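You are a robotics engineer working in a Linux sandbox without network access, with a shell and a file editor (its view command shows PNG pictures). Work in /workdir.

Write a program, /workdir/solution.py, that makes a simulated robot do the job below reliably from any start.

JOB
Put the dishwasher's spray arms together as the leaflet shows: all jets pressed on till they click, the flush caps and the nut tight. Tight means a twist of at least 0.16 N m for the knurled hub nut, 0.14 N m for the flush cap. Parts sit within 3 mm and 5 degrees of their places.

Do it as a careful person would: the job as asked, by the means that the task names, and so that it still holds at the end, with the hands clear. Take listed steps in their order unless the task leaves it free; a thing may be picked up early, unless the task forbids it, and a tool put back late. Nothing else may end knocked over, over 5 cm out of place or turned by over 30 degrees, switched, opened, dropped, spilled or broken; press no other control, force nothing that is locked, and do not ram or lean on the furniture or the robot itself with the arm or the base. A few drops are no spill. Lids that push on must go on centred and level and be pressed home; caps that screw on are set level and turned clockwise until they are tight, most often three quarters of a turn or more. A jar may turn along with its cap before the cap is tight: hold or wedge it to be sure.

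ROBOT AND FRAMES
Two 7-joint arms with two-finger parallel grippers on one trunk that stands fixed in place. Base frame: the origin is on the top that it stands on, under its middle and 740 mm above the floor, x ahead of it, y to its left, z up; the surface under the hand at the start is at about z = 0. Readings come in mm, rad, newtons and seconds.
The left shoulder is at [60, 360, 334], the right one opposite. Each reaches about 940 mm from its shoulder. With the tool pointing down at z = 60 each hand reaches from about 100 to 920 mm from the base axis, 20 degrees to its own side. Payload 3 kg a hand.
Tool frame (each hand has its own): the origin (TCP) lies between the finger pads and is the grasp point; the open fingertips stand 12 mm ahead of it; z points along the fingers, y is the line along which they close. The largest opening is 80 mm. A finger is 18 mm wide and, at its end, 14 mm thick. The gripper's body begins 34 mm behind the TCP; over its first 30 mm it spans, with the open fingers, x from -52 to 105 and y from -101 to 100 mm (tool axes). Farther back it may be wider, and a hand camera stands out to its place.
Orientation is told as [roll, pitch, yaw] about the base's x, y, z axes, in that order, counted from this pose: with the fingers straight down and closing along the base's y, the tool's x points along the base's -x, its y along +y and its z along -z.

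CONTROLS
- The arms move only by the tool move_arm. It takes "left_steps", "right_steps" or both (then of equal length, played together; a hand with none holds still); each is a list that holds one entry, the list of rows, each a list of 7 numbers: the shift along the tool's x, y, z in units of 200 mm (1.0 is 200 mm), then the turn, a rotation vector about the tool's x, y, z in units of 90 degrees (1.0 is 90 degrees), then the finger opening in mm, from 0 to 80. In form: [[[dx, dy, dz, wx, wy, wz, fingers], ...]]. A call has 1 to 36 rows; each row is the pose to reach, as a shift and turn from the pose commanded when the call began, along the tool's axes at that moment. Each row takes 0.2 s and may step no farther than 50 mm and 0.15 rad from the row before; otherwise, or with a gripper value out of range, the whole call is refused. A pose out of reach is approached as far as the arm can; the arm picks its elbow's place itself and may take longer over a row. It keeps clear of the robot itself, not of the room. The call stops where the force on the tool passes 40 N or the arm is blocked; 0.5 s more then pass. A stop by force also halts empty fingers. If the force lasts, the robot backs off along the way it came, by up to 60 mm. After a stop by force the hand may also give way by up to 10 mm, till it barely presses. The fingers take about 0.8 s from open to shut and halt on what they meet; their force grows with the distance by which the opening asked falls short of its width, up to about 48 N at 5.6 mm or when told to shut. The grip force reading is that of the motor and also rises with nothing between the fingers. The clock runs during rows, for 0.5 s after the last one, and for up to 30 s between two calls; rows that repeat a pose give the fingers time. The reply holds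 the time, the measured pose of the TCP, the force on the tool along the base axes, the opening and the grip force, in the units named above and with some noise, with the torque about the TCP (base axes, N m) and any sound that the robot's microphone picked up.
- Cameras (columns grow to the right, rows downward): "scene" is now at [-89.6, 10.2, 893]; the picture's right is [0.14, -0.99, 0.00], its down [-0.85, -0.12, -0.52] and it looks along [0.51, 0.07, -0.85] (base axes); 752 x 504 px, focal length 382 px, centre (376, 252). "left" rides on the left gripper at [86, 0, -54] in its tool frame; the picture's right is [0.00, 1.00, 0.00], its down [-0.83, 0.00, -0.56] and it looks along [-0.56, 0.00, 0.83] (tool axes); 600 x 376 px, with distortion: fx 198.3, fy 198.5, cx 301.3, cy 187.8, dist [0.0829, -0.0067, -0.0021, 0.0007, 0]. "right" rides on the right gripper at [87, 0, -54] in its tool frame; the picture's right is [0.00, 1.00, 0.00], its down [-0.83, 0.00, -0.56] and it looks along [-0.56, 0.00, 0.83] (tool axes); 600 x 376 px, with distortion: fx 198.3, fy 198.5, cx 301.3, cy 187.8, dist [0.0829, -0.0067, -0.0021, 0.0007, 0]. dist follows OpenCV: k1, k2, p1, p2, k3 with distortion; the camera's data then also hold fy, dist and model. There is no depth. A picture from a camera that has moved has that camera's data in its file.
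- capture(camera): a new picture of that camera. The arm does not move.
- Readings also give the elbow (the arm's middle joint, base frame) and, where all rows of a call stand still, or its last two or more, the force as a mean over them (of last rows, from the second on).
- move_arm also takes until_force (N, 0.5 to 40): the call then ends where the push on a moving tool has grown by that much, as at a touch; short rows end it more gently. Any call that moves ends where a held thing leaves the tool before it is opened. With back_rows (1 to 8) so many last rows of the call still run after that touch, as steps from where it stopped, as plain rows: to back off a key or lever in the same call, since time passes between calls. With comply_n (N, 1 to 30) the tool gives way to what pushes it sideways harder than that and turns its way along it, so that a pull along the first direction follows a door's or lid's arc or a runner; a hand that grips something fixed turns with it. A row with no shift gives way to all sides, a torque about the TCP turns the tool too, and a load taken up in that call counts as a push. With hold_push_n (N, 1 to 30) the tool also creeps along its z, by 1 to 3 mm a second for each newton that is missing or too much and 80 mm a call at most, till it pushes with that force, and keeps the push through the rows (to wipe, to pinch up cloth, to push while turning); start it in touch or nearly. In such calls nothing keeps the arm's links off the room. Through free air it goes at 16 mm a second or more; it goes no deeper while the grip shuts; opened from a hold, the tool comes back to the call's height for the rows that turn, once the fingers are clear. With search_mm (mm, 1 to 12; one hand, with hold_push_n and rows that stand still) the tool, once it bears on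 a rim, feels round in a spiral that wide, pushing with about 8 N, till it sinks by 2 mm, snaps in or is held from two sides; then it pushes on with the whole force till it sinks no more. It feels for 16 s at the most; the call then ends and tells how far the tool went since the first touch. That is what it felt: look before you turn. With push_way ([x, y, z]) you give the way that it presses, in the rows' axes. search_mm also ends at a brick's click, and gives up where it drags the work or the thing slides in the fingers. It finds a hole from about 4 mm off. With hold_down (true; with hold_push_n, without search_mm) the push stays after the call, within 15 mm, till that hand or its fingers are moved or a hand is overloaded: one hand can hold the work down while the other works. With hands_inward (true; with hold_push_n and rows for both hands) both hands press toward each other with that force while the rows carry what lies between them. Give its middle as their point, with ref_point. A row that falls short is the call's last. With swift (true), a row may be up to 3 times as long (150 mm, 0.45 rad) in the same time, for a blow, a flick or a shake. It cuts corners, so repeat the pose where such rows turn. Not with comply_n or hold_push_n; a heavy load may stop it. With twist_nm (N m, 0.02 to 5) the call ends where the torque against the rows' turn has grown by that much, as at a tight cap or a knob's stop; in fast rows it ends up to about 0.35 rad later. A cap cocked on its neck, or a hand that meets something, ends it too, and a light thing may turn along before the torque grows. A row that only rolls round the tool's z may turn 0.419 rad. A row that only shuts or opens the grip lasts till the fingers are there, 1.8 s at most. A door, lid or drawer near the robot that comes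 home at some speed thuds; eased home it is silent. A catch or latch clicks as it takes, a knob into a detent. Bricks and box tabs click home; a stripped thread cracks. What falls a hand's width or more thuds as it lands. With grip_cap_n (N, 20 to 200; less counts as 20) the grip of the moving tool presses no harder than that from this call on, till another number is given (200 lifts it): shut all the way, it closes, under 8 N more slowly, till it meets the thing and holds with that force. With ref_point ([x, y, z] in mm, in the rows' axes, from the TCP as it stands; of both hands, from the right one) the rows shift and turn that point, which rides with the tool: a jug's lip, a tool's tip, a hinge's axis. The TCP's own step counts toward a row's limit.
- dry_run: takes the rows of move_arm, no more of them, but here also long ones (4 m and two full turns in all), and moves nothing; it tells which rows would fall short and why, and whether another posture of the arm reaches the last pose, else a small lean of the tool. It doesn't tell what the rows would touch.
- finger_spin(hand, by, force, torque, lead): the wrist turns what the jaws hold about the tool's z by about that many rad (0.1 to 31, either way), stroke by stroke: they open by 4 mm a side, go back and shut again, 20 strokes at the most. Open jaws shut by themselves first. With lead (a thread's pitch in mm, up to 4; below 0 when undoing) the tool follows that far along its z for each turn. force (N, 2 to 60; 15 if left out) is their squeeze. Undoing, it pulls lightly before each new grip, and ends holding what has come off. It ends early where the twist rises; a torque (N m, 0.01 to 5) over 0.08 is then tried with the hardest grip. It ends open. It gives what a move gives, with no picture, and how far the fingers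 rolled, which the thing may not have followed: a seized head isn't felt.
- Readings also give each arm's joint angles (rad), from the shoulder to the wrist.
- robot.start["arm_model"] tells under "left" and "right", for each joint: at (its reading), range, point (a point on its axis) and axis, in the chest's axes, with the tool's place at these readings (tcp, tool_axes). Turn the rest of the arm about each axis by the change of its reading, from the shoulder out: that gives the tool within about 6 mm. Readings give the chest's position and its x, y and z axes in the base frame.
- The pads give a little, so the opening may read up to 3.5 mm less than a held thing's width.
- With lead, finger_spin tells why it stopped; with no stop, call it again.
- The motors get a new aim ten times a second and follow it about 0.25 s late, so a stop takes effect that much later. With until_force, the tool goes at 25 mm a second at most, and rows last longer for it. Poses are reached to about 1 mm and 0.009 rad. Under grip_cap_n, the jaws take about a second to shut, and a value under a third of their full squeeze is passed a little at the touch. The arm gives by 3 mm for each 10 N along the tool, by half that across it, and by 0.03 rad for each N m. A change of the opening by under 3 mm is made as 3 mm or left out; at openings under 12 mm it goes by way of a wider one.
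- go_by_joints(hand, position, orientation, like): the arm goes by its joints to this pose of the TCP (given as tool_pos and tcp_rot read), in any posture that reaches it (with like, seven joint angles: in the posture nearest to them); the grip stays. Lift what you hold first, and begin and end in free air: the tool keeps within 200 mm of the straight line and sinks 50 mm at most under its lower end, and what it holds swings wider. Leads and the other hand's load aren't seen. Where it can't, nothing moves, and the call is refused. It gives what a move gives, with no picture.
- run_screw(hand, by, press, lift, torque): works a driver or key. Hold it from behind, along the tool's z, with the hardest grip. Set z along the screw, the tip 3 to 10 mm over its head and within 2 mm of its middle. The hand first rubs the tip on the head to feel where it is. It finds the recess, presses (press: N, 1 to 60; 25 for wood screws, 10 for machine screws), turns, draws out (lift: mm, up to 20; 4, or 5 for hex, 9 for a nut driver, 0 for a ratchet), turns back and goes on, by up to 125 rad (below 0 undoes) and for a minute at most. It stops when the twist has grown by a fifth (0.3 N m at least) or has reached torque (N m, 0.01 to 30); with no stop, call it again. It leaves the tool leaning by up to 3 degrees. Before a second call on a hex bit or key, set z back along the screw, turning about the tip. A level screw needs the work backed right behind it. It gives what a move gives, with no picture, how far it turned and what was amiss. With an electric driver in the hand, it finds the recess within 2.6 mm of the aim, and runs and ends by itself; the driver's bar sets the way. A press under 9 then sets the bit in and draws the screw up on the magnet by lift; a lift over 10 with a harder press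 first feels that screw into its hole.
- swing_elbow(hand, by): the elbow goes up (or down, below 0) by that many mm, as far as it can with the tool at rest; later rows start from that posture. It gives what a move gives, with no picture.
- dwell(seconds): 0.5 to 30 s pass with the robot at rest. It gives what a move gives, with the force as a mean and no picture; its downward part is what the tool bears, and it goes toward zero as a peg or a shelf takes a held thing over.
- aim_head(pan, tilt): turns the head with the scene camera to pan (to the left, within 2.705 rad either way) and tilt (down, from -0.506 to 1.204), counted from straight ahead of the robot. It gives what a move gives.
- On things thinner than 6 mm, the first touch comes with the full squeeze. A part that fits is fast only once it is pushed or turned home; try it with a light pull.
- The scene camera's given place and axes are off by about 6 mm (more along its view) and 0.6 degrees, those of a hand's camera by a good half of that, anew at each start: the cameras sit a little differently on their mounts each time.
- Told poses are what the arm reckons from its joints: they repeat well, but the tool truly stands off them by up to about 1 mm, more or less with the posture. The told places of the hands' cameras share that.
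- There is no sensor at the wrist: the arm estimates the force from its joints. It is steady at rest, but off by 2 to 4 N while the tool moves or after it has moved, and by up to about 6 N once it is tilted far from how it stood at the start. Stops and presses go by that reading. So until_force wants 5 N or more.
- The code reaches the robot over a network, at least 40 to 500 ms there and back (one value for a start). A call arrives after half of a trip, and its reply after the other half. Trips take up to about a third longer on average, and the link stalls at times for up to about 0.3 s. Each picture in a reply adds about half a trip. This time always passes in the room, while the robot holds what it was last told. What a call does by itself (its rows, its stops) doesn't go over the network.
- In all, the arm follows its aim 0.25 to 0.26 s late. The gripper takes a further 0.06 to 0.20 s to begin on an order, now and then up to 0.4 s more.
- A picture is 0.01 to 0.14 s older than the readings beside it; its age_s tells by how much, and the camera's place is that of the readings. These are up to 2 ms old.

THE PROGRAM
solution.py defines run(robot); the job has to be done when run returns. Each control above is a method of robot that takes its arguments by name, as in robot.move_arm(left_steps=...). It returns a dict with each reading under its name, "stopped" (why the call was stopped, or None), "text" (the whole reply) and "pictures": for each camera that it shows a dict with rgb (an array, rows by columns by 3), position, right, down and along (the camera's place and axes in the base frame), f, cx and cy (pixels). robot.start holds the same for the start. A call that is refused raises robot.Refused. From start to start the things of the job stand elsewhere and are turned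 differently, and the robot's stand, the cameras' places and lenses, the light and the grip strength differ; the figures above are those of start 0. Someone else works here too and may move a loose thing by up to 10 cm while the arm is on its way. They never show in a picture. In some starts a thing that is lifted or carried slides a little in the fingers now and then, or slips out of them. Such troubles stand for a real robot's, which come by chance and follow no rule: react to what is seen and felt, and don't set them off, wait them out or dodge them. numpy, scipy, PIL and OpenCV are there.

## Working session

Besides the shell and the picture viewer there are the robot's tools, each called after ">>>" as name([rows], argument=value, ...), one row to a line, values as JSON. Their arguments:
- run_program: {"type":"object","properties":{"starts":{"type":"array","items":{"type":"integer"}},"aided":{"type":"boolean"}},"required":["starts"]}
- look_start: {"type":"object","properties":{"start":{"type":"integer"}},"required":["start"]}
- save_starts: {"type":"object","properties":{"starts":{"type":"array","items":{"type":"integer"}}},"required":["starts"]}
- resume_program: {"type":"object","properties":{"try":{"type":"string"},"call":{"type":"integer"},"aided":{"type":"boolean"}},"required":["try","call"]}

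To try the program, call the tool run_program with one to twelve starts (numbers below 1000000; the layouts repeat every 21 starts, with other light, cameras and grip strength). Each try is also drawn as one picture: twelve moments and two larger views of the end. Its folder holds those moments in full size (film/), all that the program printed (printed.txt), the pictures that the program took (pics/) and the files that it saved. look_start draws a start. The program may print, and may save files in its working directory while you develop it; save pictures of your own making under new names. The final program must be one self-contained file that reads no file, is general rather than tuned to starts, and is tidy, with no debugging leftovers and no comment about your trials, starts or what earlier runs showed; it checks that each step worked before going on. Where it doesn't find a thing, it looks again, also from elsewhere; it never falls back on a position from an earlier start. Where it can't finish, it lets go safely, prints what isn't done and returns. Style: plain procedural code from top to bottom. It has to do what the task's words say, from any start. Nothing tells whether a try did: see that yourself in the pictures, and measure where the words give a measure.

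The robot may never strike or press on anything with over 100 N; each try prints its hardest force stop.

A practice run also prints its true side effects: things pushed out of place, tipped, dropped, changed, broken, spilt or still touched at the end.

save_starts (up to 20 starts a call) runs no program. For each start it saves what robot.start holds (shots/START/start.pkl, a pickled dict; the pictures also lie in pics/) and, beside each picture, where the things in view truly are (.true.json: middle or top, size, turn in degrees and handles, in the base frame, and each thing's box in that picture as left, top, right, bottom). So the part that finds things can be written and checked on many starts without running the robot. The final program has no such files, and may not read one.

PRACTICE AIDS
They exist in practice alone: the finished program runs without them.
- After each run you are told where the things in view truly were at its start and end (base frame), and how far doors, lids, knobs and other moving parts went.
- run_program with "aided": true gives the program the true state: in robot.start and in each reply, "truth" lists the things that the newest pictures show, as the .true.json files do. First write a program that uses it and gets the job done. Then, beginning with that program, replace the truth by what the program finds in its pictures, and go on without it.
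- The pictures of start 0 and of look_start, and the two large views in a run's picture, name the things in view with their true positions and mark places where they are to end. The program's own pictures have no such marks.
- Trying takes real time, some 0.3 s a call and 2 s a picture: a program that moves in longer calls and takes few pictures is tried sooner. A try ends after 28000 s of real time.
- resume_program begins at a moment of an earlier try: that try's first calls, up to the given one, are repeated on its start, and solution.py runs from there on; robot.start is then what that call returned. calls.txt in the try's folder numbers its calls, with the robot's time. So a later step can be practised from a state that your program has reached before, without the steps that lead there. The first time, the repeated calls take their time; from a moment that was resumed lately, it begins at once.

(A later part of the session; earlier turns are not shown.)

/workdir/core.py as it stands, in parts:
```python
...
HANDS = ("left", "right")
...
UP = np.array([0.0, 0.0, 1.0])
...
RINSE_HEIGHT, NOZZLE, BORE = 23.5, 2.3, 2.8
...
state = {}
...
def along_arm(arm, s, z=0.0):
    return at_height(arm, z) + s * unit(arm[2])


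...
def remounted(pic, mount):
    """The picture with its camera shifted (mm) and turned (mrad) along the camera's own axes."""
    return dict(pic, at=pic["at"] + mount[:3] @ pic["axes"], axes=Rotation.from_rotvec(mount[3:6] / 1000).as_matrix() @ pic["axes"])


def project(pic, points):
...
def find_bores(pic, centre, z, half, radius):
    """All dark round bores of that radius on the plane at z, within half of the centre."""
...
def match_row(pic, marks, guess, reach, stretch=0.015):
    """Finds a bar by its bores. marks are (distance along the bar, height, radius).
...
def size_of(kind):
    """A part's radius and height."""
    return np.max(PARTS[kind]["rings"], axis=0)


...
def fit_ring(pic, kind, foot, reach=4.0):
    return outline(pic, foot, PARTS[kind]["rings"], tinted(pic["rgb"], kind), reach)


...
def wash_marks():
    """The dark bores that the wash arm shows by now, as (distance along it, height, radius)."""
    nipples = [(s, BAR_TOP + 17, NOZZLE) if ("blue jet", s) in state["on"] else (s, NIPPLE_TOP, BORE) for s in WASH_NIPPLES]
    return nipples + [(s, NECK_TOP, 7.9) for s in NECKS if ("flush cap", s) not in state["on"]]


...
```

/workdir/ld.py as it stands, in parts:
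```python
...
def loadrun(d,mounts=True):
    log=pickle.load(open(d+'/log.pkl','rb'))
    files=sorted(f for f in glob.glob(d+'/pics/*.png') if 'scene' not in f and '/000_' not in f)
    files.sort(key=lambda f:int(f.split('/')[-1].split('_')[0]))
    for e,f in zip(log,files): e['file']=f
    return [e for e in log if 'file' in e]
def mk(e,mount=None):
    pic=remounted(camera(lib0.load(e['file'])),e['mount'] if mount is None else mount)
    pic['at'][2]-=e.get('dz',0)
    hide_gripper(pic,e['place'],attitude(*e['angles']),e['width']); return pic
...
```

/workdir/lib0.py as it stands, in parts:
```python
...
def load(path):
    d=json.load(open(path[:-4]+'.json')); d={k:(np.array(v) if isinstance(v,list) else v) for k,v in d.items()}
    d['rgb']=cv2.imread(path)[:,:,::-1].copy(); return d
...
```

```bash
cd /workdir && awk '/tighten the right flush cap/,/put on the hub seal/' runs/014_start2/printed.txt | grep -v "triangulate\|clutter\|look_closer" | cut -c1-215 | awk '{$1=$1};1' | head -120
```

```text
[ 314.0 #262] ===== tighten the right flush cap (cpu 12)
[ 318.5 #265] locate_arm left 208 -> ({..},{70: '[434.13 98.43 37. ]', 112: '[433.89 140.46 37. ]', 154: '[433.46 182.66 37. ]', 208: '[432.55 236.87 28.5 ]'}) arm=[435.1 28.6] 90.7
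[ 324.5 #267] lower left [432.68 236.6 50. ] [-1.56 0. 0. ] -> -0.27 p=[432.3 237.4 49.7] F=[1.0, 0.7, 0.0] Tz=-0.19 w=56.0 gf=0.0
[ 330.0 #272] lower left [432.68 236.6 15. ] [-1.56 0. 0. ] -> -0.27 p=[433. 236.4 14.7] F=[1.0, -0.7, -0.2] Tz=0.05 w=56.0 gf=0.0
[ 332.8 #274] fingers left 0 -> None p=[432.6 236.9 15.1] F=[0.4, 0.6, -0.9] Tz=0.14 w=38.2 gf=36.9
[ 335.4 #276] locate_arm right -208 -> ({..},{-154: '[ 437.49 -124.99 37. ]', -112: '[437.09 -82.86 37. ]', -70: '[436.61 -40.68 37. ]'}) arm=[435.9 29.2] 90.6
[ 340.3 #277] lower right [ 438.07 -178.84 38. ] [0. 0. 0.] -> 0.14 p=[ 438.7 -178.3 38.1] F=[1.3, 0.2, 1.2] Tz=0.16 w=41.8 gf=0.0
[ 350.2 #287] fingers right 0 -> None p=[ 438. -179.7 38.1] F=[1.8, -3.0, 0.3] Tz=-0.07 w=30.0 gf=37.1
[ 354.8 #289] fingers right 41.50 -> None p=[ 437.6 -179.4 36.8] F=[0.7, -0.6, 0.0] Tz=0.12 w=42.0 gf=0.0
[ 361.6 #295] fingers right 0 -> None p=[ 438.2 -179.7 37.8] F=[0.1, -3.0, 1.8] Tz=0.07 w=30.8 gf=36.9
[ 365.1 #297] fingers right 41.50 -> None p=[ 438. -178.6 36.9] F=[0.9, -0.8, 1.9] Tz=0.1 w=41.8 gf=0.1
[ 370.0 #300] fingers right 0 -> None p=[ 438.2 -180. 38.2] F=[1.7, -3.3, 1.4] Tz=0.01 w=30.0 gf=37.3
[ 373.8 #302] fingers right 41.50 -> None p=[ 438.2 -179.3 36.9] F=[0.8, -0.5, 1.3] Tz=-0.03 w=42.0 gf=0.1
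[ 377.4 #304] fingers right 0 -> None p=[ 438. -179.6 36.9] F=[0.3, -1.9, 1.0] Tz=0.06 w=30.8 gf=36.9
[ 379.7 #305] EVENT {'stopped': 'stopped in row 9 (right hand): the torque grew by the amount asked; the commanded pose is now the measured one'} [438.6, -179.2, 36.8] [2.0, -1.1, -0.1] 30.0
[ 380.7 #306] fingers right 41.50 -> None p=[ 438.5 -179.3 35.8] F=[1.2, -0.9, 0.0] Tz=0.15 w=41.0 gf=0.0
[ 386.1 #311] fingers right 0 -> None p=[ 438. -179.9 37.8] F=[0.2, -3.6, 0.6] Tz=0.01 w=30.0 gf=37.0
[ 390.1 #316] twist_tight right 0.06 -> True p=[ 437.9 -180.1 37.7] F=[-1.1, -5.5, 2.9] Tz=0.63 w=30.0 gf=37.0
[ 391.2 #317] fingers right 41.50 -> None p=[ 437.8 -179. 37.7] F=[1.7, -0.4, 1.0] Tz=0.01 w=41.0 gf=0.1
[ 397.4 #320] lower right [ 438.07 -178.84 52. ] [0. 0. 0.] -> 0.54 p=[ 438.6 -178.3 52.5] F=[1.2, -0.1, 1.8] Tz=0.3 w=18.0 gf=0.0
[ 399.7 #321] lower right [ 438.07 -178.84 42. ] [0. 0. 0.] -> 3.64 p=[ 438.2 -178.4 45.6] F=[0.1, -0.7, 1.2] Tz=0.17 w=18.0 gf=0.0
[ 399.7 #321] feel_top right [ 438.07 -178.84 34. ] 18 -> -0.36 p=[ 438.2 -178.4 45.6] F=[0.1, -0.7, 1.2] Tz=0.17 w=18.0 gf=0.0
[ 401.7 #323] fingers left 46.20 -> None p=[432.7 237. 13.5] F=[0.5, -0.2, -0.9] Tz=-0.1 w=46.2 gf=0.2
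[ 402.9 #324] ===== put on the left flush cap (cpu 13)
[ 413.8 #332] lower right [ 569.23 -359.16 38. ] [0. 0. 0.] -> 0.34 p=[ 569.4 -359.2 38.3] F=[1.2, -1.0, 0.5] Tz=0.04 w=39.0 gf=0.3
[ 416.0 #334] lower right [ 569.23 -359.16 19. ] [0. 0. 0.] -> -0.16 p=[ 569.5 -359.7 18.8] F=[1.5, -1.0, 2.3] Tz=0.21 w=39.0 gf=0.0
[ 417.0 #335] fingers right 0 -> None p=[ 569.6 -359.7 18.9] F=[1.6, -1.0, 2.5] Tz=0.21 w=30.8 gf=37.1
[ 425.1 #338] lower right [ 327.72 -110.84 24.94] [0. 0. 0.] -> 0.70 p=[ 328.8 -111.3 25.6] F=[1.3, -0.4, 1.4] Tz=-0.01 w=30.8 gf=37.2
[ 427.4 #339] lower right [ 327.72 -110.84 13.44] [0. 0. 0.] -> 1.50 p=[ 327.9 -110. 14.9] F=[0.2, 0.0, 1.4] Tz=0.07 w=30.8 gf=37.4
[ 428.9 #340] fingers right 38.80 -> None p=[ 327.9 -111.2 15.1] F=[0.4, 0.0, 1.0] Tz=0.03 w=38.8 gf=0.0
[ 442.4 #349] lower left [ 325.16 -109.97 34. ] [0. 0. 0.] -> -0.27 p=[ 325.2 -110.8 33.7] F=[0.8, 0.4, -0.5] Tz=0.03 w=39.2 gf=0.1
[ 445.3 #352] lower left [ 325.16 -109.97 15. ] [0. 0. 0.] -> 0.03 p=[ 325.4 -110.2 15. ] F=[0.7, 0.5, 0.0] Tz=-0.14 w=39.2 gf=0.1
[ 446.4 #353] fingers left 0 -> None p=[ 325.5 -110.2 15. ] F=[0.6, 0.5, 0.2] Tz=-0.13 w=31.0 gf=37.1
[ 449.9 #356] HELD flush cap true-assumed [0.9 0.3 0.1] tilt 0
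[ 449.9 #356] locate_arm left 208 -> ({..},{70: '[433.54 98.91 37. ]', 112: '[433.25 140.96 37. ]', 154: '[432.95 183.06 37. ]', 208: '[432.15 237.27 28.5 ]'}) arm=[434.3 29.1] 90.6
[ 449.9 #356] check_load {..} left -> [0.78 1.13]
[ 453.9 #357] lower left [432.49 237.27 46.03] [0. 0. 0.] -> -0.30 p=[433.4 236.3 45.7] F=[-0.1, 0.0, -0.5] Tz=0.02 w=31.0 gf=36.6
[ 457.2 #360] lower left [432.49 237.27 39.03] [0. 0. 0.] -> 1.90 p=[432.2 236.8 40.9] F=[0.8, 0.1, -0.2] Tz=0.04 w=31.0 gf=37.2
[ 458.2 #361] fingers left 39.00 -> None p=[432.3 236.8 41. ] F=[0.9, 0.0, -0.1] Tz=0.04 w=39.0 gf=0.0
[ 459.3 #363] locate_arm left 208 -> ({..},{70: '[433.67 99.17 37. ]', 112: '[433.26 141.48 37. ]', 154: '[432.84 183.63 37. ]'}) arm=[434.4 29.4] 90.6
[ 462.7 #364] lower left [432.31 237.42 56. ] [0. 0. 0.] -> 0.63 p=[432.9 238. 56.6] F=[0.8, -0.6, -0.6] Tz=-0.05 w=18.0 gf=0.1
[ 465.6 #366] lower left [432.31 237.42 46. ] [0. 0. 0.] -> 5.63 p=[432.8 237.4 51.6] F=[0.3, -1.5, 0.7] Tz=-0.06 w=18.0 gf=0.0
[ 465.6 #366] feel_top left [432.31 237.42 38. ] 18 -> 1.63 p=[432.8 237.4 51.6] F=[0.3, -1.5, 0.7] Tz=-0.06 w=18.0 gf=0.0
[ 466.6 #367] ===== tighten the left flush cap (cpu 14)
[ 470.3 #370] locate_arm right -208 -> ({..},{-154: '[ 436.94 -124.03 37. ]', -112: '[436.54 -81.91 37. ]', -70: '[436.22 -39.62 37. ]'}) arm=[435.6 30.1] 90.5
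[ 476.4 #372] lower right [ 437.39 -177.85 50. ] [1.58 0. 0. ] -> -0.56 p=[ 437.8 -178.1 49.4] F=[1.4, 0.0, 1.4] Tz=0.14 w=55.8 gf=0.2
[ 481.8 #377] lower right [ 437.39 -177.85 15. ] [1.58 0. 0. ] -> -0.26 p=[ 437.3 -177.2 14.7] F=[2.0, -1.0, 1.2] Tz=0.29 w=55.8 gf=0.2
[ 485.1 #380] fingers right 0 -> None p=[ 437.5 -177.9 15.1] F=[-0.1, -2.4, 2.0] Tz=0.36 w=38.5 gf=37.5
[ 487.1 #382] locate_arm left 208 -> ({..},{70: '[433.47 99.57 37. ]', 112: '[433.06 141.59 37. ]', 154: '[432.5 183.66 37. ]'}) arm=[434.3 29.6] 90.7
[ 491.4 #383] lower left [431.9 237.6 38. ] [0. 0. 0.] -> 0.53 p=[432.1 238.1 38.5] F=[1.3, -0.1, -0.9] Tz=0.08 w=42.0 gf=0.1
[ 495.8 #387] fingers left 0 -> None p=[431.9 237. 37.3] F=[0.3, -1.5, 0.1] Tz=-0.02 w=31.0 gf=36.1
[ 499.4 #389] fingers left 41.50 -> None p=[431.8 238. 36.4] F=[0.5, 0.2, -0.4] Tz=-0.16 w=41.0 gf=0.0
[ 503.6 #392] fingers left 0 -> None p=[431.8 237.1 38.1] F=[-0.8, -2.4, 0.3] Tz=-0.01 w=30.2 gf=37.4
[ 507.0 #394] fingers left 41.50 -> None p=[431.8 238.4 37.1] F=[-0.5, -0.4, -0.1] Tz=0.02 w=41.2 gf=0.0
[ 511.6 #397] fingers left 0 -> None p=[431.9 237.1 38.5] F=[0.8, -1.5, 0.2] Tz=-0.28 w=30.8 gf=36.9
[ 516.2 #399] fingers left 41.50 -> None p=[432.3 237.8 37.4] F=[0.0, -0.7, -0.5] Tz=-0.06 w=41.8 gf=0.0
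[ 521.1 #402] fingers left 0 -> None p=[432. 237. 38.4] F=[-1.3, -3.3, -0.7] Tz=-0.15 w=30.0 gf=37.1
[ 523.3 #403] EVENT {'stopped': 'stopped in row 8 (left hand): the torque grew by the amount asked; the commanded pose is now the measured one'} [432.3, 238.4, 36.7] [-1.3, 2.3, 1.4] 30.8
[ 524.3 #404] fingers left 41.50 -> None p=[432.4 237.2 37.8] F=[0.2, -0.2, -1.1] Tz=-0.09 w=41.8 gf=0.1
[ 530.5 #410] fingers left 0 -> None p=[431.5 237.3 37.3] F=[0.5, -1.9, 0.0] Tz=-0.06 w=30.2 gf=37.3
[ 534.5 #415] twist_tight left -0.09 -> True p=[431.6 237. 37.3] F=[1.5, -0.7, 0.2] Tz=0.59 w=30.2 gf=37.0
[ 535.5 #416] fingers left 41.50 -> None p=[431.6 238.1 37.4] F=[1.0, 0.2, -1.5] Tz=-0.05 w=41.2 gf=0.0
[ 540.7 #419] lower left [431.9 237.6 52. ] [0. 0. 0.] -> -0.47 p=[432.2 237.4 51.5] F=[0.3, 1.9, -0.5] Tz=-0.03 w=18.2 gf=0.1
[ 543.6 #421] lower left [431.9 237.6 42. ] [0. 0. 0.] -> 5.53 p=[431.9 237.3 47.5] F=[-0.2, 0.9, 0.4] Tz=0.06 w=18.2 gf=0.1
[ 543.6 #421] feel_top left [431.9 237.6 34. ] 18 -> 1.53 p=[431.9 237.3 47.5] F=[-0.2, 0.9, 0.4] Tz=0.06 w=18.2 gf=0.1
tighten the left flush cap: it is stuck 1.5 mm over its seat
[ 545.6 #423] fingers right 46.50 -> None p=[ 437.3 -177.9 14.4] F=[0.9, -1.0, 0.3] Tz=-0.01 w=46.5 gf=0.0
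[ 551.7 #427] locate_arm right -208 -> ({..},{-154: '[ 437.93 -124.27 37. ]', -112: '[437.42 -82.09 37. ]', -70: '[436.81 -39.92 37. ]'}) arm=[435.9 29.9] 90.8
[ 557.8 #429] lower right [ 438.65 -178.08 50. ] [1.58 0. 0. ] -> -0.16 p=[ 438.7 -177.9 49.8] F=[0.7, -0.1, 0.9] Tz=0.29 w=56.5 gf=0.0
[ 560.0 #430] lower right [ 438.65 -178.08 15. ] [1.58 0. 0. ] -> 0.14 p=[ 438.7 -177.6 15.1] F=[1.5, -0.8, -0.1] Tz=0.17 w=56.5 gf=0.0
[ 564.2 #435] fingers right 0 -> None p=[ 437.5 -178. 15.1] F=[0.7, -1.4, 1.6] Tz=0.12 w=38.5 gf=37.3
[ 566.0 #437] locate_arm left 208 -> ({..},{70: '[433.08 98.89 37. ]', 112: '[432.46 141.17 37. ]', 154: '[431.89 183.35 37. ]'}) arm=[434.1 29.1] 90.8
[ 570.3 #438] lower left [431.12 237.13 38. ] [0. 0. 0.] -> -0.37 p=[432. 237.3 37.6] F=[0.3, 0.6, -0.7] Tz=-0.12 w=41.2 gf=0.0
[ 574.9 #443] fingers left 0 -> None p=[430.9 236.9 37.8] F=[0.0, -2.1, -0.6] Tz=0.11 w=30.8 gf=37.3
[ 575.9 #444] EVENT {'stopped': 'stopped in row 3 (left hand): the torque grew by the amount asked; the commanded pose is now the measured one'} [431.3, 237.0, 36.8] [-0.6, -0.8, 0.9] 30.0
[ 576.9 #445] fingers left 41.50 -> None p=[431.3 237. 37.8] F=[0.6, 0.9, -0.8] Tz=0.12 w=41.0 gf=0.1
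[ 578.9 #447] fingers left 0 -> None p=[431.2 236.8 37.7] F=[-0.1, -1.0, 2.0] Tz=-0.1 w=30.2 gf=36.9
[ 583.7 #453] twist_tight left -0.05 -> True p=[431.3 237. 37.6] F=[-0.4, -0.6, 0.6] Tz=0.46 w=30.5 gf=37.8
[ 584.9 #454] fingers left 41.50 -> None p=[431.2 237. 37.5] F=[0.4, 0.1, -0.7] Tz=-0.11 w=41.5 gf=0.1
[ 589.9 #457] lower left [431.12 237.13 52. ] [0. 0. 0.] -> 0.53 p=[431.1 237.3 52.5] F=[-0.4, 0.6, -1.3] Tz=0.02 w=18.5 gf=0.1
[ 592.7 #459] lower left [431.12 237.13 42. ] [0. 0. 0.] -> 5.63 p=[431. 236.4 47.6] F=[-0.2, -0.6, -0.3] Tz=-0.01 w=18.5 gf=0.1
[ 592.7 #459] feel_top left [431.12 237.13 34. ] 18 -> 1.63 p=[431. 236.4 47.6] F=[-0.2, -0.6, -0.3] Tz=-0.01 w=18.5 gf=0.1
tighten the left flush cap: it is stuck 1.6 mm over its seat
[ 595.2 #461] fingers right 46.50 -> None p=[ 437.1 -178. 14.1] F=[1.3, 0.3, 2.0] Tz=0.18 w=46.5 gf=0.1
[ 601.4 #465] locate_arm right -208 -> ({..},{-154: '[ 437.1 -124.19 37. ]', -112: '[436.58 -82.17 37. ]', -70: '[436.09 -39.97 37. ]'}) arm=[435.2 29.9] 90.7
[ 607.4 #467] lower right [ 437.75 -178.1 50. ] [1.58 0. 0. ] -> 0.94 p=[ 437.6 -177.6 50.9] F=[0.5, -0.7, 2.1] Tz=0.31 w=56.5 gf=0.2
[ 612.7 #472] lower right [ 437.75 -178.1 15. ] [1.58 0. 0. ] -> -0.46 p=[ 437.6 -177.6 14.5] F=[0.2, -0.4, 1.6] Tz=0.32 w=56.5 gf=0.0
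[ 617.6 #477] fingers right 0 -> None p=[ 437.3 -178.3 14.9] F=[0.2, 0.4, 0.3] Tz=0.37 w=38.5 gf=37.0
[ 620.2 #479] locate_arm left 208 -> ({..},{70: '[433.11 99.15 37. ]', 112: '[432.4 141.32 37. ]', 154: '[431.96 183.52 37. ]'}) arm=[434. 29.3] 90.8
[ 624.5 #480] lower left [431.17 237.32 38. ] [0. 0. 0.] -> 0.33 p=[431.9 238.3 38.3] F=[1.3, -0.3, -0.6] Tz=-0.04 w=41.5 gf=0.0
[ 629.0 #485] fingers left 0 -> None p=[431.3 237. 38.3] F=[0.4, -1.7, -0.7] Tz=-0.13 w=30.8 gf=37.1
[ 629.9 #486] EVENT {'stopped': 'stopped in row 2 (left hand): the torque grew by the amount asked; the commanded pose is now the measured one'} [431.7, 238.0, 37.4] [-0.5, 0.5, -0.4] 30.0
[ 630.9 #487] fingers left 41.50 -> None p=[431.8 238. 38.5] F=[-0.1, 0.6, -1.0] Tz=-0.15 w=41.0 gf=0.0
[ 636.0 #493] fingers left 0 -> None p=[431. 237.4 38.4] F=[-0.9, 0.2, 0.4] Tz=-0.15 w=30.0 gf=37.3
[ 640.2 #498] twist_tight left -0.11 -> True p=[431.4 237.5 38.2] F=[1.5, -0.3, -1.2] Tz=0.64 w=30.0 gf=37.0
[ 641.2 #499] fingers left 41.50 -> None p=[430.7 237.5 38.1] F=[0.6, -1.0, -1.7] Tz=0.02 w=41.0 gf=0.2
[ 647.1 #502] lower left [431.17 237.32 52. ] [0. 0. 0.] -> 0.13 p=[431.5 236.6 52.1] F=[0.2, -0.2, -0.5] Tz=0.17 w=18.0 gf=0.2
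[ 649.8 #504] lower left [431.17 237.32 42. ] [0. 0. 0.] -> 5.63 p=[431.3 236.9 47.6] F=[0.6, 0.5, 0.3] Tz=0.0 w=18.0 gf=0.0
[ 649.8 #504] feel_top left [431.17 237.32 34. ] 18 -> 1.63 p=[431.3 236.9 47.6] F=[0.6, 0.5, 0.3] Tz=0.0 w=18.0 gf=0.0
tighten the left flush cap: it is stuck 1.6 mm over its seat
[ 652.3 #506] fingers right 46.50 -> None p=[ 436.9 -177.7 14. ] F=[1.4, -0.5, 0.5] Tz=0.25 w=46.5 gf=0.0
[ 658.5 #510] locate_arm right -208 -> ({..},{-154: '[ 437. -123.85 37. ]', -112: '[436.55 -81.78 37. ]', -70: '[436.04 -39.59 37. ]'}) arm=[435.3 30.3] 90.7
[ 664.5 #512] lower right [ 437.62 -177.74 50. ] [1.58 0. 0. ] -> -0.16 p=[ 437.5 -177.3 49.8] F=[0.7, -0.5, 1.4] Tz=0.27 w=56.5 gf=0.1
[ 670.0 #517] lower right [ 437.62 -177.74 15. ] [1.58 0. 0. ] -> -0.36 p=[ 437.5 -177.2 14.6] F=[1.2, -0.3, 1.7] Tz=0.18 w=56.5 gf=0.0
[ 673.9 #521] fingers right 0 -> None p=[ 437.6 -177.5 14.7] F=[-0.5, -2.1, 0.7] Tz=0.4 w=38.5 gf=37.1
[ 675.7 #523] locate_arm left 208 -> ({..},{70: '[432.77 99.62 37. ]', 112: '[432. 141.77 37. ]', 154: '[431.48 183.95 37. ]'}) arm=[433.8 29.8] 90.9
[ 679.8 #524] lower left [430.62 237.77 38. ] [0. 0. 0.] -> 0.43 p=[431.2 237.6 38.4] F=[0.2, 0.5, -0.3] Tz=0.04 w=41.0 gf=0.0
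[ 686.0 #531] fingers left 0 -> None p=[430.6 237.3 38. ] F=[0.2, -1.8, -0.1] Tz=-0.06 w=30.8 gf=37.0
[ 686.9 #532] EVENT {'stopped': 'stopped in row 2 (left hand): the torque grew by the amount asked; the commanded pose is now the measured one'} [430.8, 237.4, 36.9] [0.1, -0.4, 0.3] 30.0
[ 687.9 #533] fingers left 41.50 -> None p=[430.9 237.4 38. ] F=[0.5, 0.4, -0.7] Tz=-0.05 w=41.0 gf=0.1
[ 692.1 #538] fingers left 0 -> None p=[430.3 237.4 38.5] F=[0.7, -1.0, -0.8] Tz=-0.1 w=30.2 gf=36.9
[ 695.5 #542] twist_tight left -0.09 -> True p=[430.8 237.4 38.5] F=[1.0, -1.0, -1.0] Tz=0.44 w=30.0 gf=36.5
[ 696.5 #543] fingers left 41.50 -> None p=[429.7 237.5 38.5] F=[0.4, -0.4, -1.0] Tz=-0.12 w=42.0 gf=0.0
[ 701.5 #546] lower left [430.62 237.77 52. ] [0. 0. 0.] -> -0.07 p=[430.7 237.8 51.9] F=[0.9, 1.1, 0.7] Tz=-0.01 w=18.0 gf=0.0
[ 704.1 #548] lower left [430.62 237.77 42. ] [0. 0. 0.] -> 5.53 p=[430.8 237.6 47.5] F=[0.6, 0.3, -0.3] Tz=-0.1 w=18.0 gf=0.2
[ 704.1 #548] feel_top left [430.62 237.77 34. ] 18 -> 1.53 p=[430.8 237.6 47.5] F=[0.6, 0.3, -0.3] Tz=-0.1 w=18.0 gf=0.2
tighten the left flush cap: it is stuck 1.5 mm over its seat
[ 706.2 #550] fingers right 46.50 -> None p=[ 437.2 -177.3 14.2] F=[1.7, -1.4, 1.4] Tz=0.12 w=46.5 gf=0.1
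[ 712.4 #554] locate_arm right -208 -> ({..},{-154: '[ 437.24 -123.75 37. ]', -112: '[436.45 -81.58 37. ]', -70: '[435.67 -39.42 37. ]'}) arm=[434.4 30.4] 91.1
[ 718.3 #556] lower right [ 438.24 -177.56 50. ] [1.59 0. 0. ] -> 0.54 p=[ 438.4 -178.1 50.5] F=[1.9, 0.7, 2.4] Tz=0.25 w=56.5 gf=0.0
```

```bash
cd /workdir && cat ld.py; ls runs/014_start0/pics | head; cat runs/014_start0/pics/$(ls runs/014_start0/pics | grep left.json | head -2 | tail -1); for s in 0 1 2 3 8 15; do python3 -c "
import pickle;s=pickle.load(open('shots/$s/start.pkl','rb'))
for h in ('left','right'): print($s,h,{k:v for k,v in s['pictures'][h].items() if k in('f','fy','cx','cy','dist')})"; done
```

```text
import pickle,glob,lib0,time,sys,json
def loadrun(d,mounts=True):
    log=pickle.load(open(d+'/log.pkl','rb'))
    files=sorted(f for f in glob.glob(d+'/pics/*.png') if 'scene' not in f and '/000_' not in f)
    files.sort(key=lambda f:int(f.split('/')[-1].split('_')[0]))
    for e,f in zip(log,files): e['file']=f
    return [e for e in log if 'file' in e]
def mk(e,mount=None):
    pic=remounted(camera(lib0.load(e['file'])),e['mount'] if mount is None else mount)
    pic['at'][2]-=e.get('dz',0)
    hide_gripper(pic,e['place'],attitude(*e['angles']),e['width']); return pic
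np.set_printoptions(suppress=True,precision=2,linewidth=200)
000_left.json
000_left.png
000_right.json
000_right.png
000_scene.json
000_scene.png
003_right.json
003_right.png
005_right.json
005_right.png
{"position": [390.6, 222.0, 163.7], "right": [-0.0008, 1.0, 0.0032], "down": [0.8289, -0.0011, 0.5595], "along": [0.5595, 0.0031, -0.8289], "f": 198.3, "cx": 301.3, "cy": 187.8, "fy": 198.5, "dist": [0.0829, -0.0067, -0.0021, 0.0007, 0], "model": "radial", "age_s": 0.099}0 left {'f': 198.3, 'cx': 301.3, 'cy': 187.8, 'fy': 198.5, 'dist': array([ 0.0829, -0.0067, -0.0021,  0.0007,  0.    ])}
0 right {'f': 198.3, 'cx': 301.3, 'cy': 187.8, 'fy': 198.5, 'dist': array([ 0.0829, -0.0067, -0.0021,  0.0007,  0.    ])}
1 left {'f': 198.3, 'cx': 301.3, 'cy': 187.8, 'fy': 198.5, 'dist': array([ 0.0829, -0.0067, -0.0021,  0.0007,  0.    ])}
1 right {'f': 198.3, 'cx': 301.3, 'cy': 187.8, 'fy': 198.5, 'dist': array([ 0.0829, -0.0067, -0.0021,  0.0007,  0.    ])}
2 left {'f': 198.3, 'cx': 301.3, 'cy': 187.8, 'fy': 198.5, 'dist': array([ 0.0829, -0.0067, -0.0021,  0.0007,  0.    ])}
2 right {'f': 198.3, 'cx': 301.3, 'cy': 187.8, 'fy': 198.5, 'dist': array([ 0.0829, -0.0067, -0.0021,  0.0007,  0.    ])}
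3 left {'f': 198.3, 'cx': 301.3, 'cy': 187.8, 'fy': 198.5, 'dist': array([ 0.0829, -0.0067, -0.0021,  0.0007,  0.    ])}
3 right {'f': 198.3, 'cx': 301.3, 'cy': 187.8, 'fy': 198.5, 'dist': array([ 0.0829, -0.0067, -0.0021,  0.0007,  0.    ])}
8 left {'f': 198.3, 'cx': 301.3, 'cy': 187.8, 'fy': 198.5, 'dist': array([ 0.0829, -0.0067, -0.0021,  0.0007,  0.    ])}
8 right {'f': 198.3, 'cx': 301.3, 'cy': 187.8, 'fy': 198.5, 'dist': array([ 0.0829, -0.0067, -0.0021,  0.0007,  0.    ])}
15 left {'f': 198.3, 'cx': 301.3, 'cy': 187.8, 'fy': 198.5, 'dist': array([ 0.0829, -0.0067, -0.0021,  0.0007,  0.    ])}
15 right {'f': 198.3, 'cx': 301.3, 'cy': 187.8, 'fy': 198.5, 'dist': array([ 0.0829, -0.0067, -0.0021,  0.0007,  0.    ])}
```

```bash
cd /workdir && cat > t9.py <<'E'
exec(open('core.py').read()); exec(open('ld.py').read())
import pickle,os
D={}
for s in (0,1,2,3,8,15):
    log=loadrun(f'runs/014_start{s}')
    for hand in HANDS:
        cal=[e for e in log if e['tag']==f'calibrate the {hand} camera'][-7:]
        later=[e for e in log if e['hand']==hand and 'calibrate' not in e['tag']]
        mount=later[0]['mount'] if later else None
        S=pickle.load(open(f'runs/014_start{s}/saved.pkl','rb'))
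        st=S['press on the blue jet at -154 mm'][1]; mount=st[hand]['mount']
        state.update(on=set())
        views=[]
        for e in cal:
            pic=mk(e,mount); m=match_row(pic,wash_marks(),st['arm'],30,0.03)
            if m: 
                raw=mk(e,np.zeros(6)); raw.pop('rgb'); raw.pop('seen')
                views.append((raw,[mk_ for mk_,_ in m[1]],project(pic,[b for _,b in m[1]]),e['place'],e['angles']))
        held=[]
        for e in later:
            if e['load'] and e['load']['kind']!='rinse arm':
                pic=mk(e); kind=e['load']['kind']; foot=e['place']+e['load']['offset']; h=size_of(kind)[1]
                if 'jet' in kind:
                    b=find_bores(pic,foot,foot[2]+h,8,NOZZLE); p=b[0] if b else None
                else: p=fit_ring(pic,kind,foot)[0]+h*UP
                if p is not None:
                    raw=mk(e,np.zeros(6)); raw.pop('rgb'); raw.pop('seen')
                    held.append((raw,kind,project(pic,p),foot+h*UP+e['dz']*UP))
        D[s,hand]=(views,held,mount,st['arm'])
        print(s,hand,len(views),[len(v[1]) for v in views],len(held))
pickle.dump(D,open('/tmp/cal.pkl','wb'))
E
time python3 t9.py
cat > t10.py <<'E'
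exec(open('core.py').read()); import pickle
np.set_printoptions(suppress=True,precision=2,linewidth=200)
D=pickle.load(open('/tmp/cal.pkl','rb'))
def cam(raw,p):
    pic=remounted(raw,p[:6]); fx,fy,cx,cy=raw['lens']
    return dict(pic,lens=(fx*(1+p[10]/100),fy*(1+p[10]/100),cx+p[11],cy+p[12]),dist=raw['dist']+np.array([p[13]/100,0,0,0,0]))
def back(pic,uv,z,guess):
    f=least_squares(lambda q: project(pic,np.r_[q,z])-uv,guess[:2]); return f.x
for name,w in (('rise',(1/15,1e3,1e3,1e3,1e3)),('norise',(1e3,)*5),('f',(1e3,.01,1e3,1e3,1e3)),('lens',(1e3,.01,.01,.01,.01)),('lens+rise',(1/15,.01,.01,.01,.01))):
    print('=====',name)
    for (s,hand),(views,held,mount,arm) in D.items():
        def misfit(p):
            err=[p[:3]/60,p[3:6]/100,p[9:]*w]
            for raw,marks,uv,_,_ in views:
                err.append((project(cam(raw,p),[along_arm(p[6:9],a,z+p[9]) for a,z,_ in marks])-uv).ravel())
            return np.concatenate(err)
        fit=least_squares(misfit,np.r_[mount,arm,np.zeros(5)],loss='soft_l1',f_scale=0.3,x_scale=[1]*8+[0.01]+[1]*5); p=fit.x
        hs=np.array([back(cam(raw,p),uv,top[2]+p[9]*0,top)-top[:2] for raw,kind,uv,top in held]).reshape(-1,2)
        print(s,hand,p[:6],p[9:],'res %.2f'%np.percentile(np.abs(fit.fun[11:]),85),'held',np.median(hs,0) if len(hs) else '')
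E
python3 t10.py
```

```text
0 left 7 [6, 6, 8, 6, 4, 3, 6] 4
0 right 7 [5, 3, 4, 6, 8, 6, 5] 0
1 left 7 [5, 4, 8, 5, 4, 3, 5] 7
1 right 7 [6, 3, 4, 6, 8, 7, 6] 4
2 left 7 [6, 4, 7, 6, 4, 3, 6] 7
2 right 7 [5, 3, 4, 5, 8, 5, 5] 4
3 left 7 [5, 5, 8, 5, 4, 3, 5] 7
3 right 7 [6, 3, 4, 6, 8, 6, 6] 4
8 left 7 [6, 6, 8, 6, 4, 3, 5] 3
8 right 7 [5, 3, 4, 5, 8, 7, 6] 0
15 left 7 [5, 4, 8, 6, 4, 3, 5] 4
15 right 7 [6, 3, 4, 6, 6, 4, 6] 0
===== rise
0 left [ 0.41 -0.36 -6.81  4.62 -3.83 -2.33] [-0.65  0.   -0.    0.   -0.  ] res 0.27 held [ 2.03 -1.03]
0 right [-3.36 -0.32 -6.21 -6.25 -0.88  3.32] [-0.36 -0.   -0.   -0.    0.  ] res 0.55 held 
1 left [-2.63 -0.15  6.84 -0.26 -2.63  1.65] [-0.7 -0.   0.  -0.   0. ] res 0.32 held [1.68 0.51]
1 right [-2.55 -1.13 -2.26  3.89 -4.55  1.01] [-0.38 -0.   -0.   -0.    0.  ] res 0.29 held [1.65 1.33]
2 left [2.38 1.51 0.16 3.61 6.87 0.58] [-1.13  0.   -0.   -0.   -0.  ] res 0.23 held [2.56 1.12]
2 right [-0.76 -1.44  1.93 -1.81 -1.26  1.3 ] [ 0.86  0.   -0.   -0.    0.  ] res 0.28 held [-0.68  0.78]
3 left [ 2.22  0.38 -0.22 -5.67 -4.9   1.61] [-0.58  0.   -0.   -0.   -0.  ] res 0.17 held [1.42 0.67]
3 right [ 1.79 -3.95 -1.55 -4.94  0.92 -6.54] [ 0.73  0.   -0.   -0.    0.  ] res 0.21 held [-0.26  1.32]
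8 left [  2.51   1.79 -14.27   2.27   1.37  -2.68] [-0.97  0.   -0.   -0.   -0.  ] res 0.16 held [2.39 0.05]
8 right [ 2.25  2.35  5.95  0.33 -3.47 -0.65] [ 0.96 -0.   -0.   -0.    0.  ] res 0.19 held 
15 left [ 1.08 -3.28 -3.6   4.64  1.9  -0.4 ] [-1.14  0.   -0.   -0.   -0.  ] res 0.14 held [3.29 0.8 ]
15 right [ 1.66 -2.38 -4.54 -9.37  6.16  3.63] [-0.04 -0.   -0.   -0.    0.  ] res 0.36 held 
===== norise
0 left [ 0.45 -0.   -7.34  4.63 -3.74 -1.9 ] [-0.  0. -0.  0. -0.] res 0.39 held [ 3.04 -1.  ]
0 right [-3.4  -0.14 -6.51 -6.15 -1.04  3.08] [-0. -0. -0. -0.  0.] res 0.51 held 
1 left [-2.45  0.38  6.3  -1.25 -1.67  0.95] [-0. -0.  0. -0.  0.] res 0.37 held [2.94 0.61]
1 right [-2.65 -0.94 -2.51  3.89 -5.14  1.45] [-0. -0. -0. -0.  0.] res 0.33 held [2.13 1.32]
2 left [ 2.62  2.34 -0.64  2.19  8.35 -0.23] [-0. -0. -0. -0.  0.] res 0.56 held [4.32 1.13]
2 right [-0.59 -2.02  2.61 -1.3  -0.2   1.07] [ 0.  0. -0.  0.  0.] res 0.43 held [-2.11  0.83]
3 left [ 2.34  0.78 -0.64 -6.09 -4.16  1.32] [-0.  0. -0. -0. -0.] res 0.25 held [2.37 0.68]
3 right [ 1.96 -4.43 -1.03 -4.5   1.96 -7.57] [ 0.  0. -0. -0.  0.] res 0.36 held [-1.31  1.36]
8 left [  2.73   2.4  -15.     1.86   2.57  -3.36] [-0. -0. -0. -0. -0.] res 0.40 held [3.79 0.07]
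8 right [ 2.46  1.73  6.65  0.82 -2.05 -1.56] [ 0.  0. -0. -0.  0.] res 0.41 held 
15 left [ 1.35 -2.44 -4.44  3.33  3.43 -1.26] [-0. -0. -0. -0.  0.] res 0.56 held [5.25 0.85]
15 right [ 1.66 -2.36 -4.57 -9.36  6.15  3.63] [-0. -0. -0. -0.  0.] res 0.36 held 
===== f
0 left [ 0.49 -0.06 -7.84  5.1  -3.62 -1.32] [-0.    0.33 -0.    0.   -0.  ] res 0.38 held [ 3.17 -0.94]
0 right [-3.46  0.21 -4.44 -8.5  -1.68  8.02] [-0.   -1.31 -0.   -0.    0.  ] res 0.58 held 
1 left [-2.59 -0.04  7.21  1.04 -2.36  0.44] [-0.  -0.7  0.  -0.   0. ] res 0.31 held [2.34 0.5 ]
1 right [-2.62 -0.89 -2.29  3.54 -5.    1.66] [-0.   -0.17 -0.   -0.    0.  ] res 0.32 held [2.1  1.34]
2 left [ 2.62  2.31 -0.58  2.32  8.35 -0.31] [-0.   -0.04 -0.   -0.   -0.  ] res 0.56 held [4.28 1.13]
2 right [-0.59 -2.12  1.81 -0.41 -0.12 -0.63] [ 0.    0.54 -0.    0.    0.  ] res 0.45 held [-1.87  0.76]
3 left [ 2.35  0.77 -0.71 -6.06 -4.09  1.37] [-0.    0.06 -0.   -0.   -0.  ] res 0.26 held [2.4  0.69]
3 right [ 1.84 -4.5  -1.62 -3.94  1.31 -7.6 ] [ 0.    0.45 -0.   -0.    0.  ] res 0.36 held [-1.22  1.29]
8 left [  2.73   2.41 -14.89   1.77   2.56  -3.51] [-0.   -0.08 -0.   -0.   -0.  ] res 0.39 held [3.77 0.07]
8 right [ 2.31  1.64  6.15  1.53 -2.86 -1.38] [ 0.    0.37 -0.    0.    0.  ] res 0.37 held 
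15 left [ 1.35 -2.67 -3.97  4.56  3.39 -1.68] [-0.   -0.33 -0.   -0.   -0.  ] res 0.55 held [5.   0.84]
15 right [ 1.67 -2.49 -3.73 -8.76  6.15  3.83] [ 0.   -0.56 -0.   -0.    0.  ] res 0.38 held 
===== lens
0 left [ 0.14  0.09 -7.55  6.25 -5.09 -0.73] [-0.    0.24 -0.05  0.46 -0.24] res 0.39 held [ 3.14 -1.09]
0 right [ -4.53  -0.43  -4.17 -13.8   -2.92  11.97] [-0.   -1.52 -0.88 -1.9   0.12] res 0.52 held 
1 left [-2.67 -0.09  7.15 -1.41 -1.81  0.26] [-0.   -0.68 -0.24 -0.6   0.12] res 0.32 held [2.24 0.46]
1 right [-3.07 -1.   -2.4   2.72 -4.39  1.83] [-0.   -0.07 -0.61 -0.32 -0.09] res 0.33 held [2.05 1.16]
2 left [ 2.23  2.11 -0.21 -2.02  8.2  -0.78] [-0.   -0.22 -0.5  -1.15 -0.04] res 0.54 held [3.86 0.99]
2 right [-1.14 -1.81  1.83  0.07  1.21 -0.31] [ 0.    0.6  -0.97  0.5  -0.26] res 0.42 held [-1.64  0.55]
3 left [ 2.13  0.58 -0.64 -7.22 -3.55  1.31] [-0.   -0.02 -0.42 -0.49  0.13] res 0.26 held [2.19 0.61]
3 right [ 1.22 -4.49 -1.92 -4.    2.35 -7.8 ] [ 0.    0.65 -0.95 -0.02 -0.12] res 0.34 held [-1.11  1.02]
8 left [  2.45   1.91 -14.57  -1.26   2.44  -4.13] [-0.   -0.19 -0.33 -1.25 -0.03] res 0.39 held [ 3.24 -0.03]
8 right [ 1.92  1.76  6.04  1.99 -1.74 -1.76] [ 0.    0.49 -0.71  0.25 -0.16] res 0.36 held 
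15 left [ 0.89 -2.91 -3.95 -0.23  3.34 -1.87] [-0.   -0.3  -0.59 -1.29  0.06] res 0.50 held [4.54 0.67]
15 right [  0.53  -2.6   -3.76 -14.03   5.03   4.5 ] [-0.   -0.45 -1.07 -1.28 -0.05] res 0.27 held 
===== lens+rise
0 left [ 0.22 -0.21 -7.31  7.69 -5.3  -0.77] [-0.71  0.43  0.12  0.88 -0.21] res 0.25 held [ 2.26 -1.07]
0 right [ -4.46  -0.47  -4.09 -12.89  -2.06  11.13] [-0.36 -1.4  -1.   -1.54  0.06] res 0.45 held 
1 left [-2.77 -0.38  7.37 -0.37 -2.82  0.87] [-0.61 -0.46 -0.15 -0.36  0.02] res 0.29 held [1.36 0.41]
1 right [-3.02 -1.13 -2.39  3.76 -3.6   0.92] [-0.42  0.12 -0.73 -0.02 -0.12] res 0.27 held [1.65 1.13]
2 left [ 2.33  1.85 -0.74  1.88  7.8   1.13] [-1.19  0.57 -0.28  0.05  0.16] res 0.24 held [3.04 1.12]
2 right [-1.28 -1.52  1.97 -2.63 -1.15  2.2 ] [ 0.83  0.04 -0.65 -0.27 -0.05] res 0.27 held [-0.82  0.58]
3 left [ 2.16  0.33 -0.6  -5.34 -4.82  2.13] [-0.64  0.33 -0.1   0.03 -0.04] res 0.15 held [1.45 0.67]
3 right [ 1.18 -4.24 -1.88 -5.94  1.23 -6.51] [ 0.7   0.28 -0.74 -0.57 -0.08] res 0.17 held [-0.41  1.04]
8 left [  2.39   1.57 -14.49   1.34   1.18  -2.42] [-0.97  0.21 -0.12 -0.48 -0.06] res 0.14 held [2.24 0.02]
8 right [ 1.94  2.23  5.97 -0.79 -3.03 -0.74] [ 0.99 -0.03 -0.44 -0.42 -0.01] res 0.16 held 
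15 left [ 0.73 -3.22 -3.94  2.54  1.24  0.31] [-1.15  0.27 -0.31 -0.37 -0.06] res 0.14 held [3.34 0.69]
15 right [  0.53  -2.6   -3.76 -14.01   5.03   4.49] [-0.   -0.45 -1.07 -1.28 -0.05] res 0.27 held 
real	0m18.047s
user	0m15.435s
sys	0m1.040s
```

```bash
cd /workdir && for s in 2 3; do awk '/put on the hub seal/,/put on the rinse arm/' runs/014_start$s/printed.txt | grep -v "triangulate\|clutter\|look_closer" | cut -c1-185 | awk '{$1=$1};1' | head -14; done; sed -n 93,135p runs/014_start15/printed.txt | grep -v "triangulate" | cut -c1-185 | awk '{$1=$1};1'; sed -n 30,36p runs/014_start2/printed.txt | cut -c1-250
```

```text
[ 915.0 #711] ===== put on the hub seal (cpu 18)
[ 929.5 #719] lower right [ 339.15 -354.39 36. ] [0. 0. 0.] -> -0.36 p=[ 339.9 -354. 35.6] F=[0.4, -0.7, 2.1] Tz=0.3 w=43.5 gf=0.1
[ 934.3 #725] lower right [ 339.15 -354.39 24. ] [0. 0. 0.] -> 0.14 p=[ 339.3 -354.3 24.1] F=[1.1, -1.8, 1.4] Tz=0.3 w=43.5 gf=0.0
[ 936.1 #726] fingers right 0 -> None p=[ 339.3 -354.3 24.1] F=[0.2, -1.7, 1.7] Tz=0.34 w=27.0 gf=16.2
[ 937.1 #727] fingers right 43.20 -> None p=[ 339.2 -354.3 24. ] F=[0.2, -1.8, 1.6] Tz=0.34 w=42.8 gf=0.1
put on the hub seal: the grip missed the hub seal
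[ 945.8 #735] lower right [ 339.08 -353.84 36. ] [0. 0. 0.] -> 0.14 p=[ 339.8 -354.1 36.1] F=[0.5, -0.7, 1.8] Tz=0.31 w=42.8 gf=0.1
[ 950.8 #741] lower right [ 339.08 -353.84 24. ] [0. 0. 0.] -> -0.66 p=[ 338.7 -353.5 23.3] F=[0.4, -0.7, 2.0] Tz=0.3 w=42.8 gf=0.1
[ 952.2 #742] fingers right 0 -> None p=[ 338.7 -353.4 23.6] F=[0.4, -1.0, 2.3] Tz=0.27 w=27.8 gf=15.2
[ 956.7 #745] HELD hub seal true-assumed [-1. -0.6 -0.1] tilt 0
[ 956.7 #745] locate_arm right 0 -> ({..},{..}) arm=[430.7 30.3] 92.4
[ 956.7 #745] check_load {..} right -> [-1.12 1.33]
[ 960.3 #746] lower right [430.28 30.33 64.14] [0. 0. 0.] -> -0.60 p=[430.7 30.3 63.5] F=[0.9, -0.8, 1.5] Tz=0.25 w=34.0 gf=20.0
[ 966.4 #752] lower right [430.28 30.33 40.64] [0. 0. 0.] -> 19.80 p=[430.4 30.4 60.4] F=[0.8, -2.1, 1.6] Tz=0.25 w=34.0 gf=20.3
[ 503.9 #399] ===== put on the hub seal (cpu 15)
[ 515.7 #407] lower right [ 351.84 -255.38 36. ] [0. 0. 0.] -> 0.07 p=[ 351.8 -255. 36.1] F=[1.5, 0.3, 2.1] Tz=0.09 w=43.5 gf=0.0
[ 518.9 #410] lower right [ 351.84 -255.38 24. ] [0. 0. 0.] -> 0.47 p=[ 351.9 -254.9 24.5] F=[0.3, -0.3, 0.8] Tz=0.0 w=43.5 gf=0.0
[ 520.7 #411] fingers right 0 -> None p=[ 351.8 -254.9 24.4] F=[0.3, -0.2, 1.0] Tz=-0.01 w=26.7 gf=20.1
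[ 521.9 #412] fingers right 43.20 -> None p=[ 351.8 -254.9 24.4] F=[0.3, -0.3, 0.9] Tz=-0.02 w=43.2 gf=0.1
put on the hub seal: the grip missed the hub seal
[ 530.3 #420] lower right [ 352.14 -253.7 36. ] [0. 0. 0.] -> 0.07 p=[ 352.1 -253.3 36.1] F=[1.6, 0.1, 2.0] Tz=0.02 w=43.2 gf=0.0
[ 532.6 #423] lower right [ 352.14 -253.7 24. ] [0. 0. 0.] -> 0.07 p=[ 352.4 -254.4 24.1] F=[1.0, -0.4, -0.9] Tz=0.0 w=43.2 gf=0.1
[ 533.7 #424] fingers right 0 -> None p=[ 352.3 -254.3 24.2] F=[0.8, -0.4, -0.9] Tz=0.01 w=28.8 gf=12.3
[ 538.9 #427] HELD hub seal true-assumed [-0.5 -0.1 -0.4] tilt 0
[ 538.9 #427] locate_arm right 0 -> ({..},{..}) arm=[482.9 138.1] 87.6
[ 538.9 #427] check_load {..} right -> [0.02 1.63]
[ 542.0 #428] lower right [483.09 138.12 64.67] [-0. 0. 0.] -> -0.40 p=[483.7 138. 64.3] F=[0.6, 1.8, 2.6] Tz=0.15 w=33.4 gf=23.8
[ 546.2 #432] lower right [483.09 138.12 41.17] [-0. 0. 0.] -> 19.50 p=[483.5 138.1 60.7] F=[-0.3, 0.4, 2.2] Tz=-0.15 w=33.8 gf=22.2
[ 209.4 #148] ===== press on the blue jet at 112 mm (cpu 9)
press on the blue jet at 112 mm: the left hand did not get to [324. 351. 130.]: out of reach
press on the blue jet at 112 mm: the left hand did not get to [324. 351. 130.]: out of reach
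[ 223.6 #164] look_closer left blue jet (({..},[436.15 280.42 4. 0. ]),({..},[435.9 279.35 4. 0. ]),({..},[438.33 278.94 -> [439.07 278.93 0. ]
[ 223.6 #164] clutter {..} [439.07 256.43 7. ] (10,7) -> 0.065345556
[ 223.6 #164] clutter {..} [439.07 301.43 7. ] (10,7) -> 0.031013496
[ 227.5 #165] lower left [439.07 278.93 37. ] [0. 0. 0.] -> 0.54 p=[439. 278.9 37.5] F=[1.4, -0.2, 0.8] Tz=0.09 w=27.8 gf=0.2
[ 227.5 #166] look_closer left blue jet (({..},[436.15 280.42 4. 0. ]),({..},[435.9 279.35 4. 0. ]),({..},[438.33 278.94 -> [439.07 278.93 0. ]
[ 229.5 #167] lower left [439.07 278.93 24.2 ] [0. 0. 0.] -> 1.34 p=[438.8 279.1 25.5] F=[0.3, -1.0, 4.3] Tz=0.06 w=27.8 gf=0.0
press on the blue jet at 112 mm: the fingers cannot get down beside the blue jet
[ 235.5 #174] look_closer left blue jet (({..},[436.65 279. 4. 0. ]),({..},[436.87 277.56 4. 0. ]),({..},[438.81 279.02 -> [438.78 279.02 0. ]
[ 235.5 #174] clutter {..} [438.78 256.52 7. ] (10,7) -> 0.05426498
[ 235.5 #174] clutter {..} [438.78 301.52 7. ] (10,7) -> 0.033445187
[ 239.2 #175] lower left [438.78 279.02 37. ] [0. 0. 0.] -> 0.84 p=[439.1 278. 37.8] F=[1.6, 0.4, 1.4] Tz=-0.07 w=27.8 gf=0.1
[ 241.0 #178] look_closer left blue jet (({..},[436.65 279. 4. 0. ]),({..},[436.87 277.56 4. 0. ]),({..},[438.81 279.02 -> [438.78 279.02 0. ]
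[ 244.9 #180] lower left [438.78 279.02 16.5 ] [0. 0. 0.] -> 1.04 p=[439. 278.7 17.5] F=[-0.4, -0.3, 3.4] Tz=0.04 w=27.8 gf=0.1
[ 250.6 #181] fingers left 0 -> None p=[439.2 278.8 17.4] F=[-0.2, 0.7, 3.1] Tz=0.14 w=23.3 gf=40.8
[ 251.7 #182] fingers left 29.00 -> None p=[439.4 278.9 17.4] F=[0.9, -0.1, 2.7] Tz=0.08 w=29.3 gf=0.3
[ 253.1 #183] lower left [438.78 279.02 24.2 ] [0. 0. 0.] -> -0.66 p=[438.4 278.2 23.5] F=[1.5, 0.6, -1.0] Tz=0.01 w=29.3 gf=0.2
[ 258.8 #184] fingers left 0 -> None p=[438.4 278.2 23.4] F=[1.3, 0.8, -0.8] Tz=-0.02 w=22.8 gf=41.2
[ 259.9 #185] fingers left 29.00 -> None p=[438.4 278.2 23.4] F=[1.6, 0.7, -1.0] Tz=0.01 w=28.8 gf=0.0
press on the blue jet at 112 mm: the grip missed the blue jet
[ 266.2 #192] look_closer left blue jet (({..},[436.79 277.1 4. 0. ]),({..},[436.44 275.97 4. 0. ]),({..},[438.56 276.84 -> [439.17 276.82 0. ]
[ 266.2 #192] clutter {..} [439.17 254.32 7. ] (10,7) -> 0.05547778
[ 266.2 #192] clutter {..} [439.17 299.32 7. ] (10,7) -> 0.029713668
[ 269.8 #193] lower left [439.17 276.82 37. ] [0. 0. 0.] -> 0.64 p=[440.1 276.6 37.6] F=[0.3, -0.2, 0.0] Tz=-0.12 w=28.8 gf=0.0
[ 273.5 #198] look_closer left blue jet (({..},[436.79 277.1 4. 0. ]),({..},[436.44 275.97 4. 0. ]),({..},[438.56 276.84 -> [439.17 276.82 0. ]
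[ 276.0 #199] lower left [439.17 276.82 16.5 ] [0. 0. 0.] -> 0.94 p=[438.7 277. 17.4] F=[0.1, -0.4, 4.4] Tz=0.03 w=28.8 gf=0.0
[ 281.7 #200] fingers left 0 -> None p=[439.1 277.1 17.5] F=[-0.4, 1.0, 4.1] Tz=0.12 w=23.3 gf=40.9
[ 283.3 #201] fingers left 29.00 -> None p=[439.4 277.1 17.5] F=[0.9, 0.8, 4.1] Tz=0.11 w=29.3 gf=0.7
[ 284.6 #202] lower left [439.17 276.82 24.2 ] [0. 0. 0.] -> -0.66 p=[439.4 276.5 23.5] F=[0.7, 0.3, -0.1] Tz=0.12 w=29.3 gf=0.0
[   86.5 #66] ===== press on the blue jet at -112 mm (cpu 6)
[   91.2 #70] triangulate blue jet (({..},[335.62 393.72   4.     0.  ]),({..},[335.49 393.92   4.     0.  ])) -> ([335.35 393.54   4.53],0.05) 
[   91.2 #70] triangulate blue jet (({..},[335.62 393.72   4.     0.  ]),({..},[335.49 393.92   4.     0.  ])) -> ([335.35 393.54   4.53],0.05) 
press on the blue jet at -112 mm: the blue jet is no longer where it was seen
[   94.9 #76] triangulate blue jet (({..},[392.53 400.17   4.     0.  ]),({..},[393.03 400.28   4.     0.  ])) -> ([392.47 400.16   4.34],0.17) 
[   94.9 #76] triangulate blue jet (({..},[392.53 400.17   4.     0.  ]),({..},[393.03 400.28   4.     0.  ])) -> ([392.47 400.16   4.34],0.17) 
[   97.0 #78] triangulate blue jet (({..},[392.53 400.17   4.     0.  ]),({..},[393.03 400.28   4.     0.  ]),({..},[392.53 400.16   4.3 -> ([392.56 400.16   4.26],0.18) 
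```

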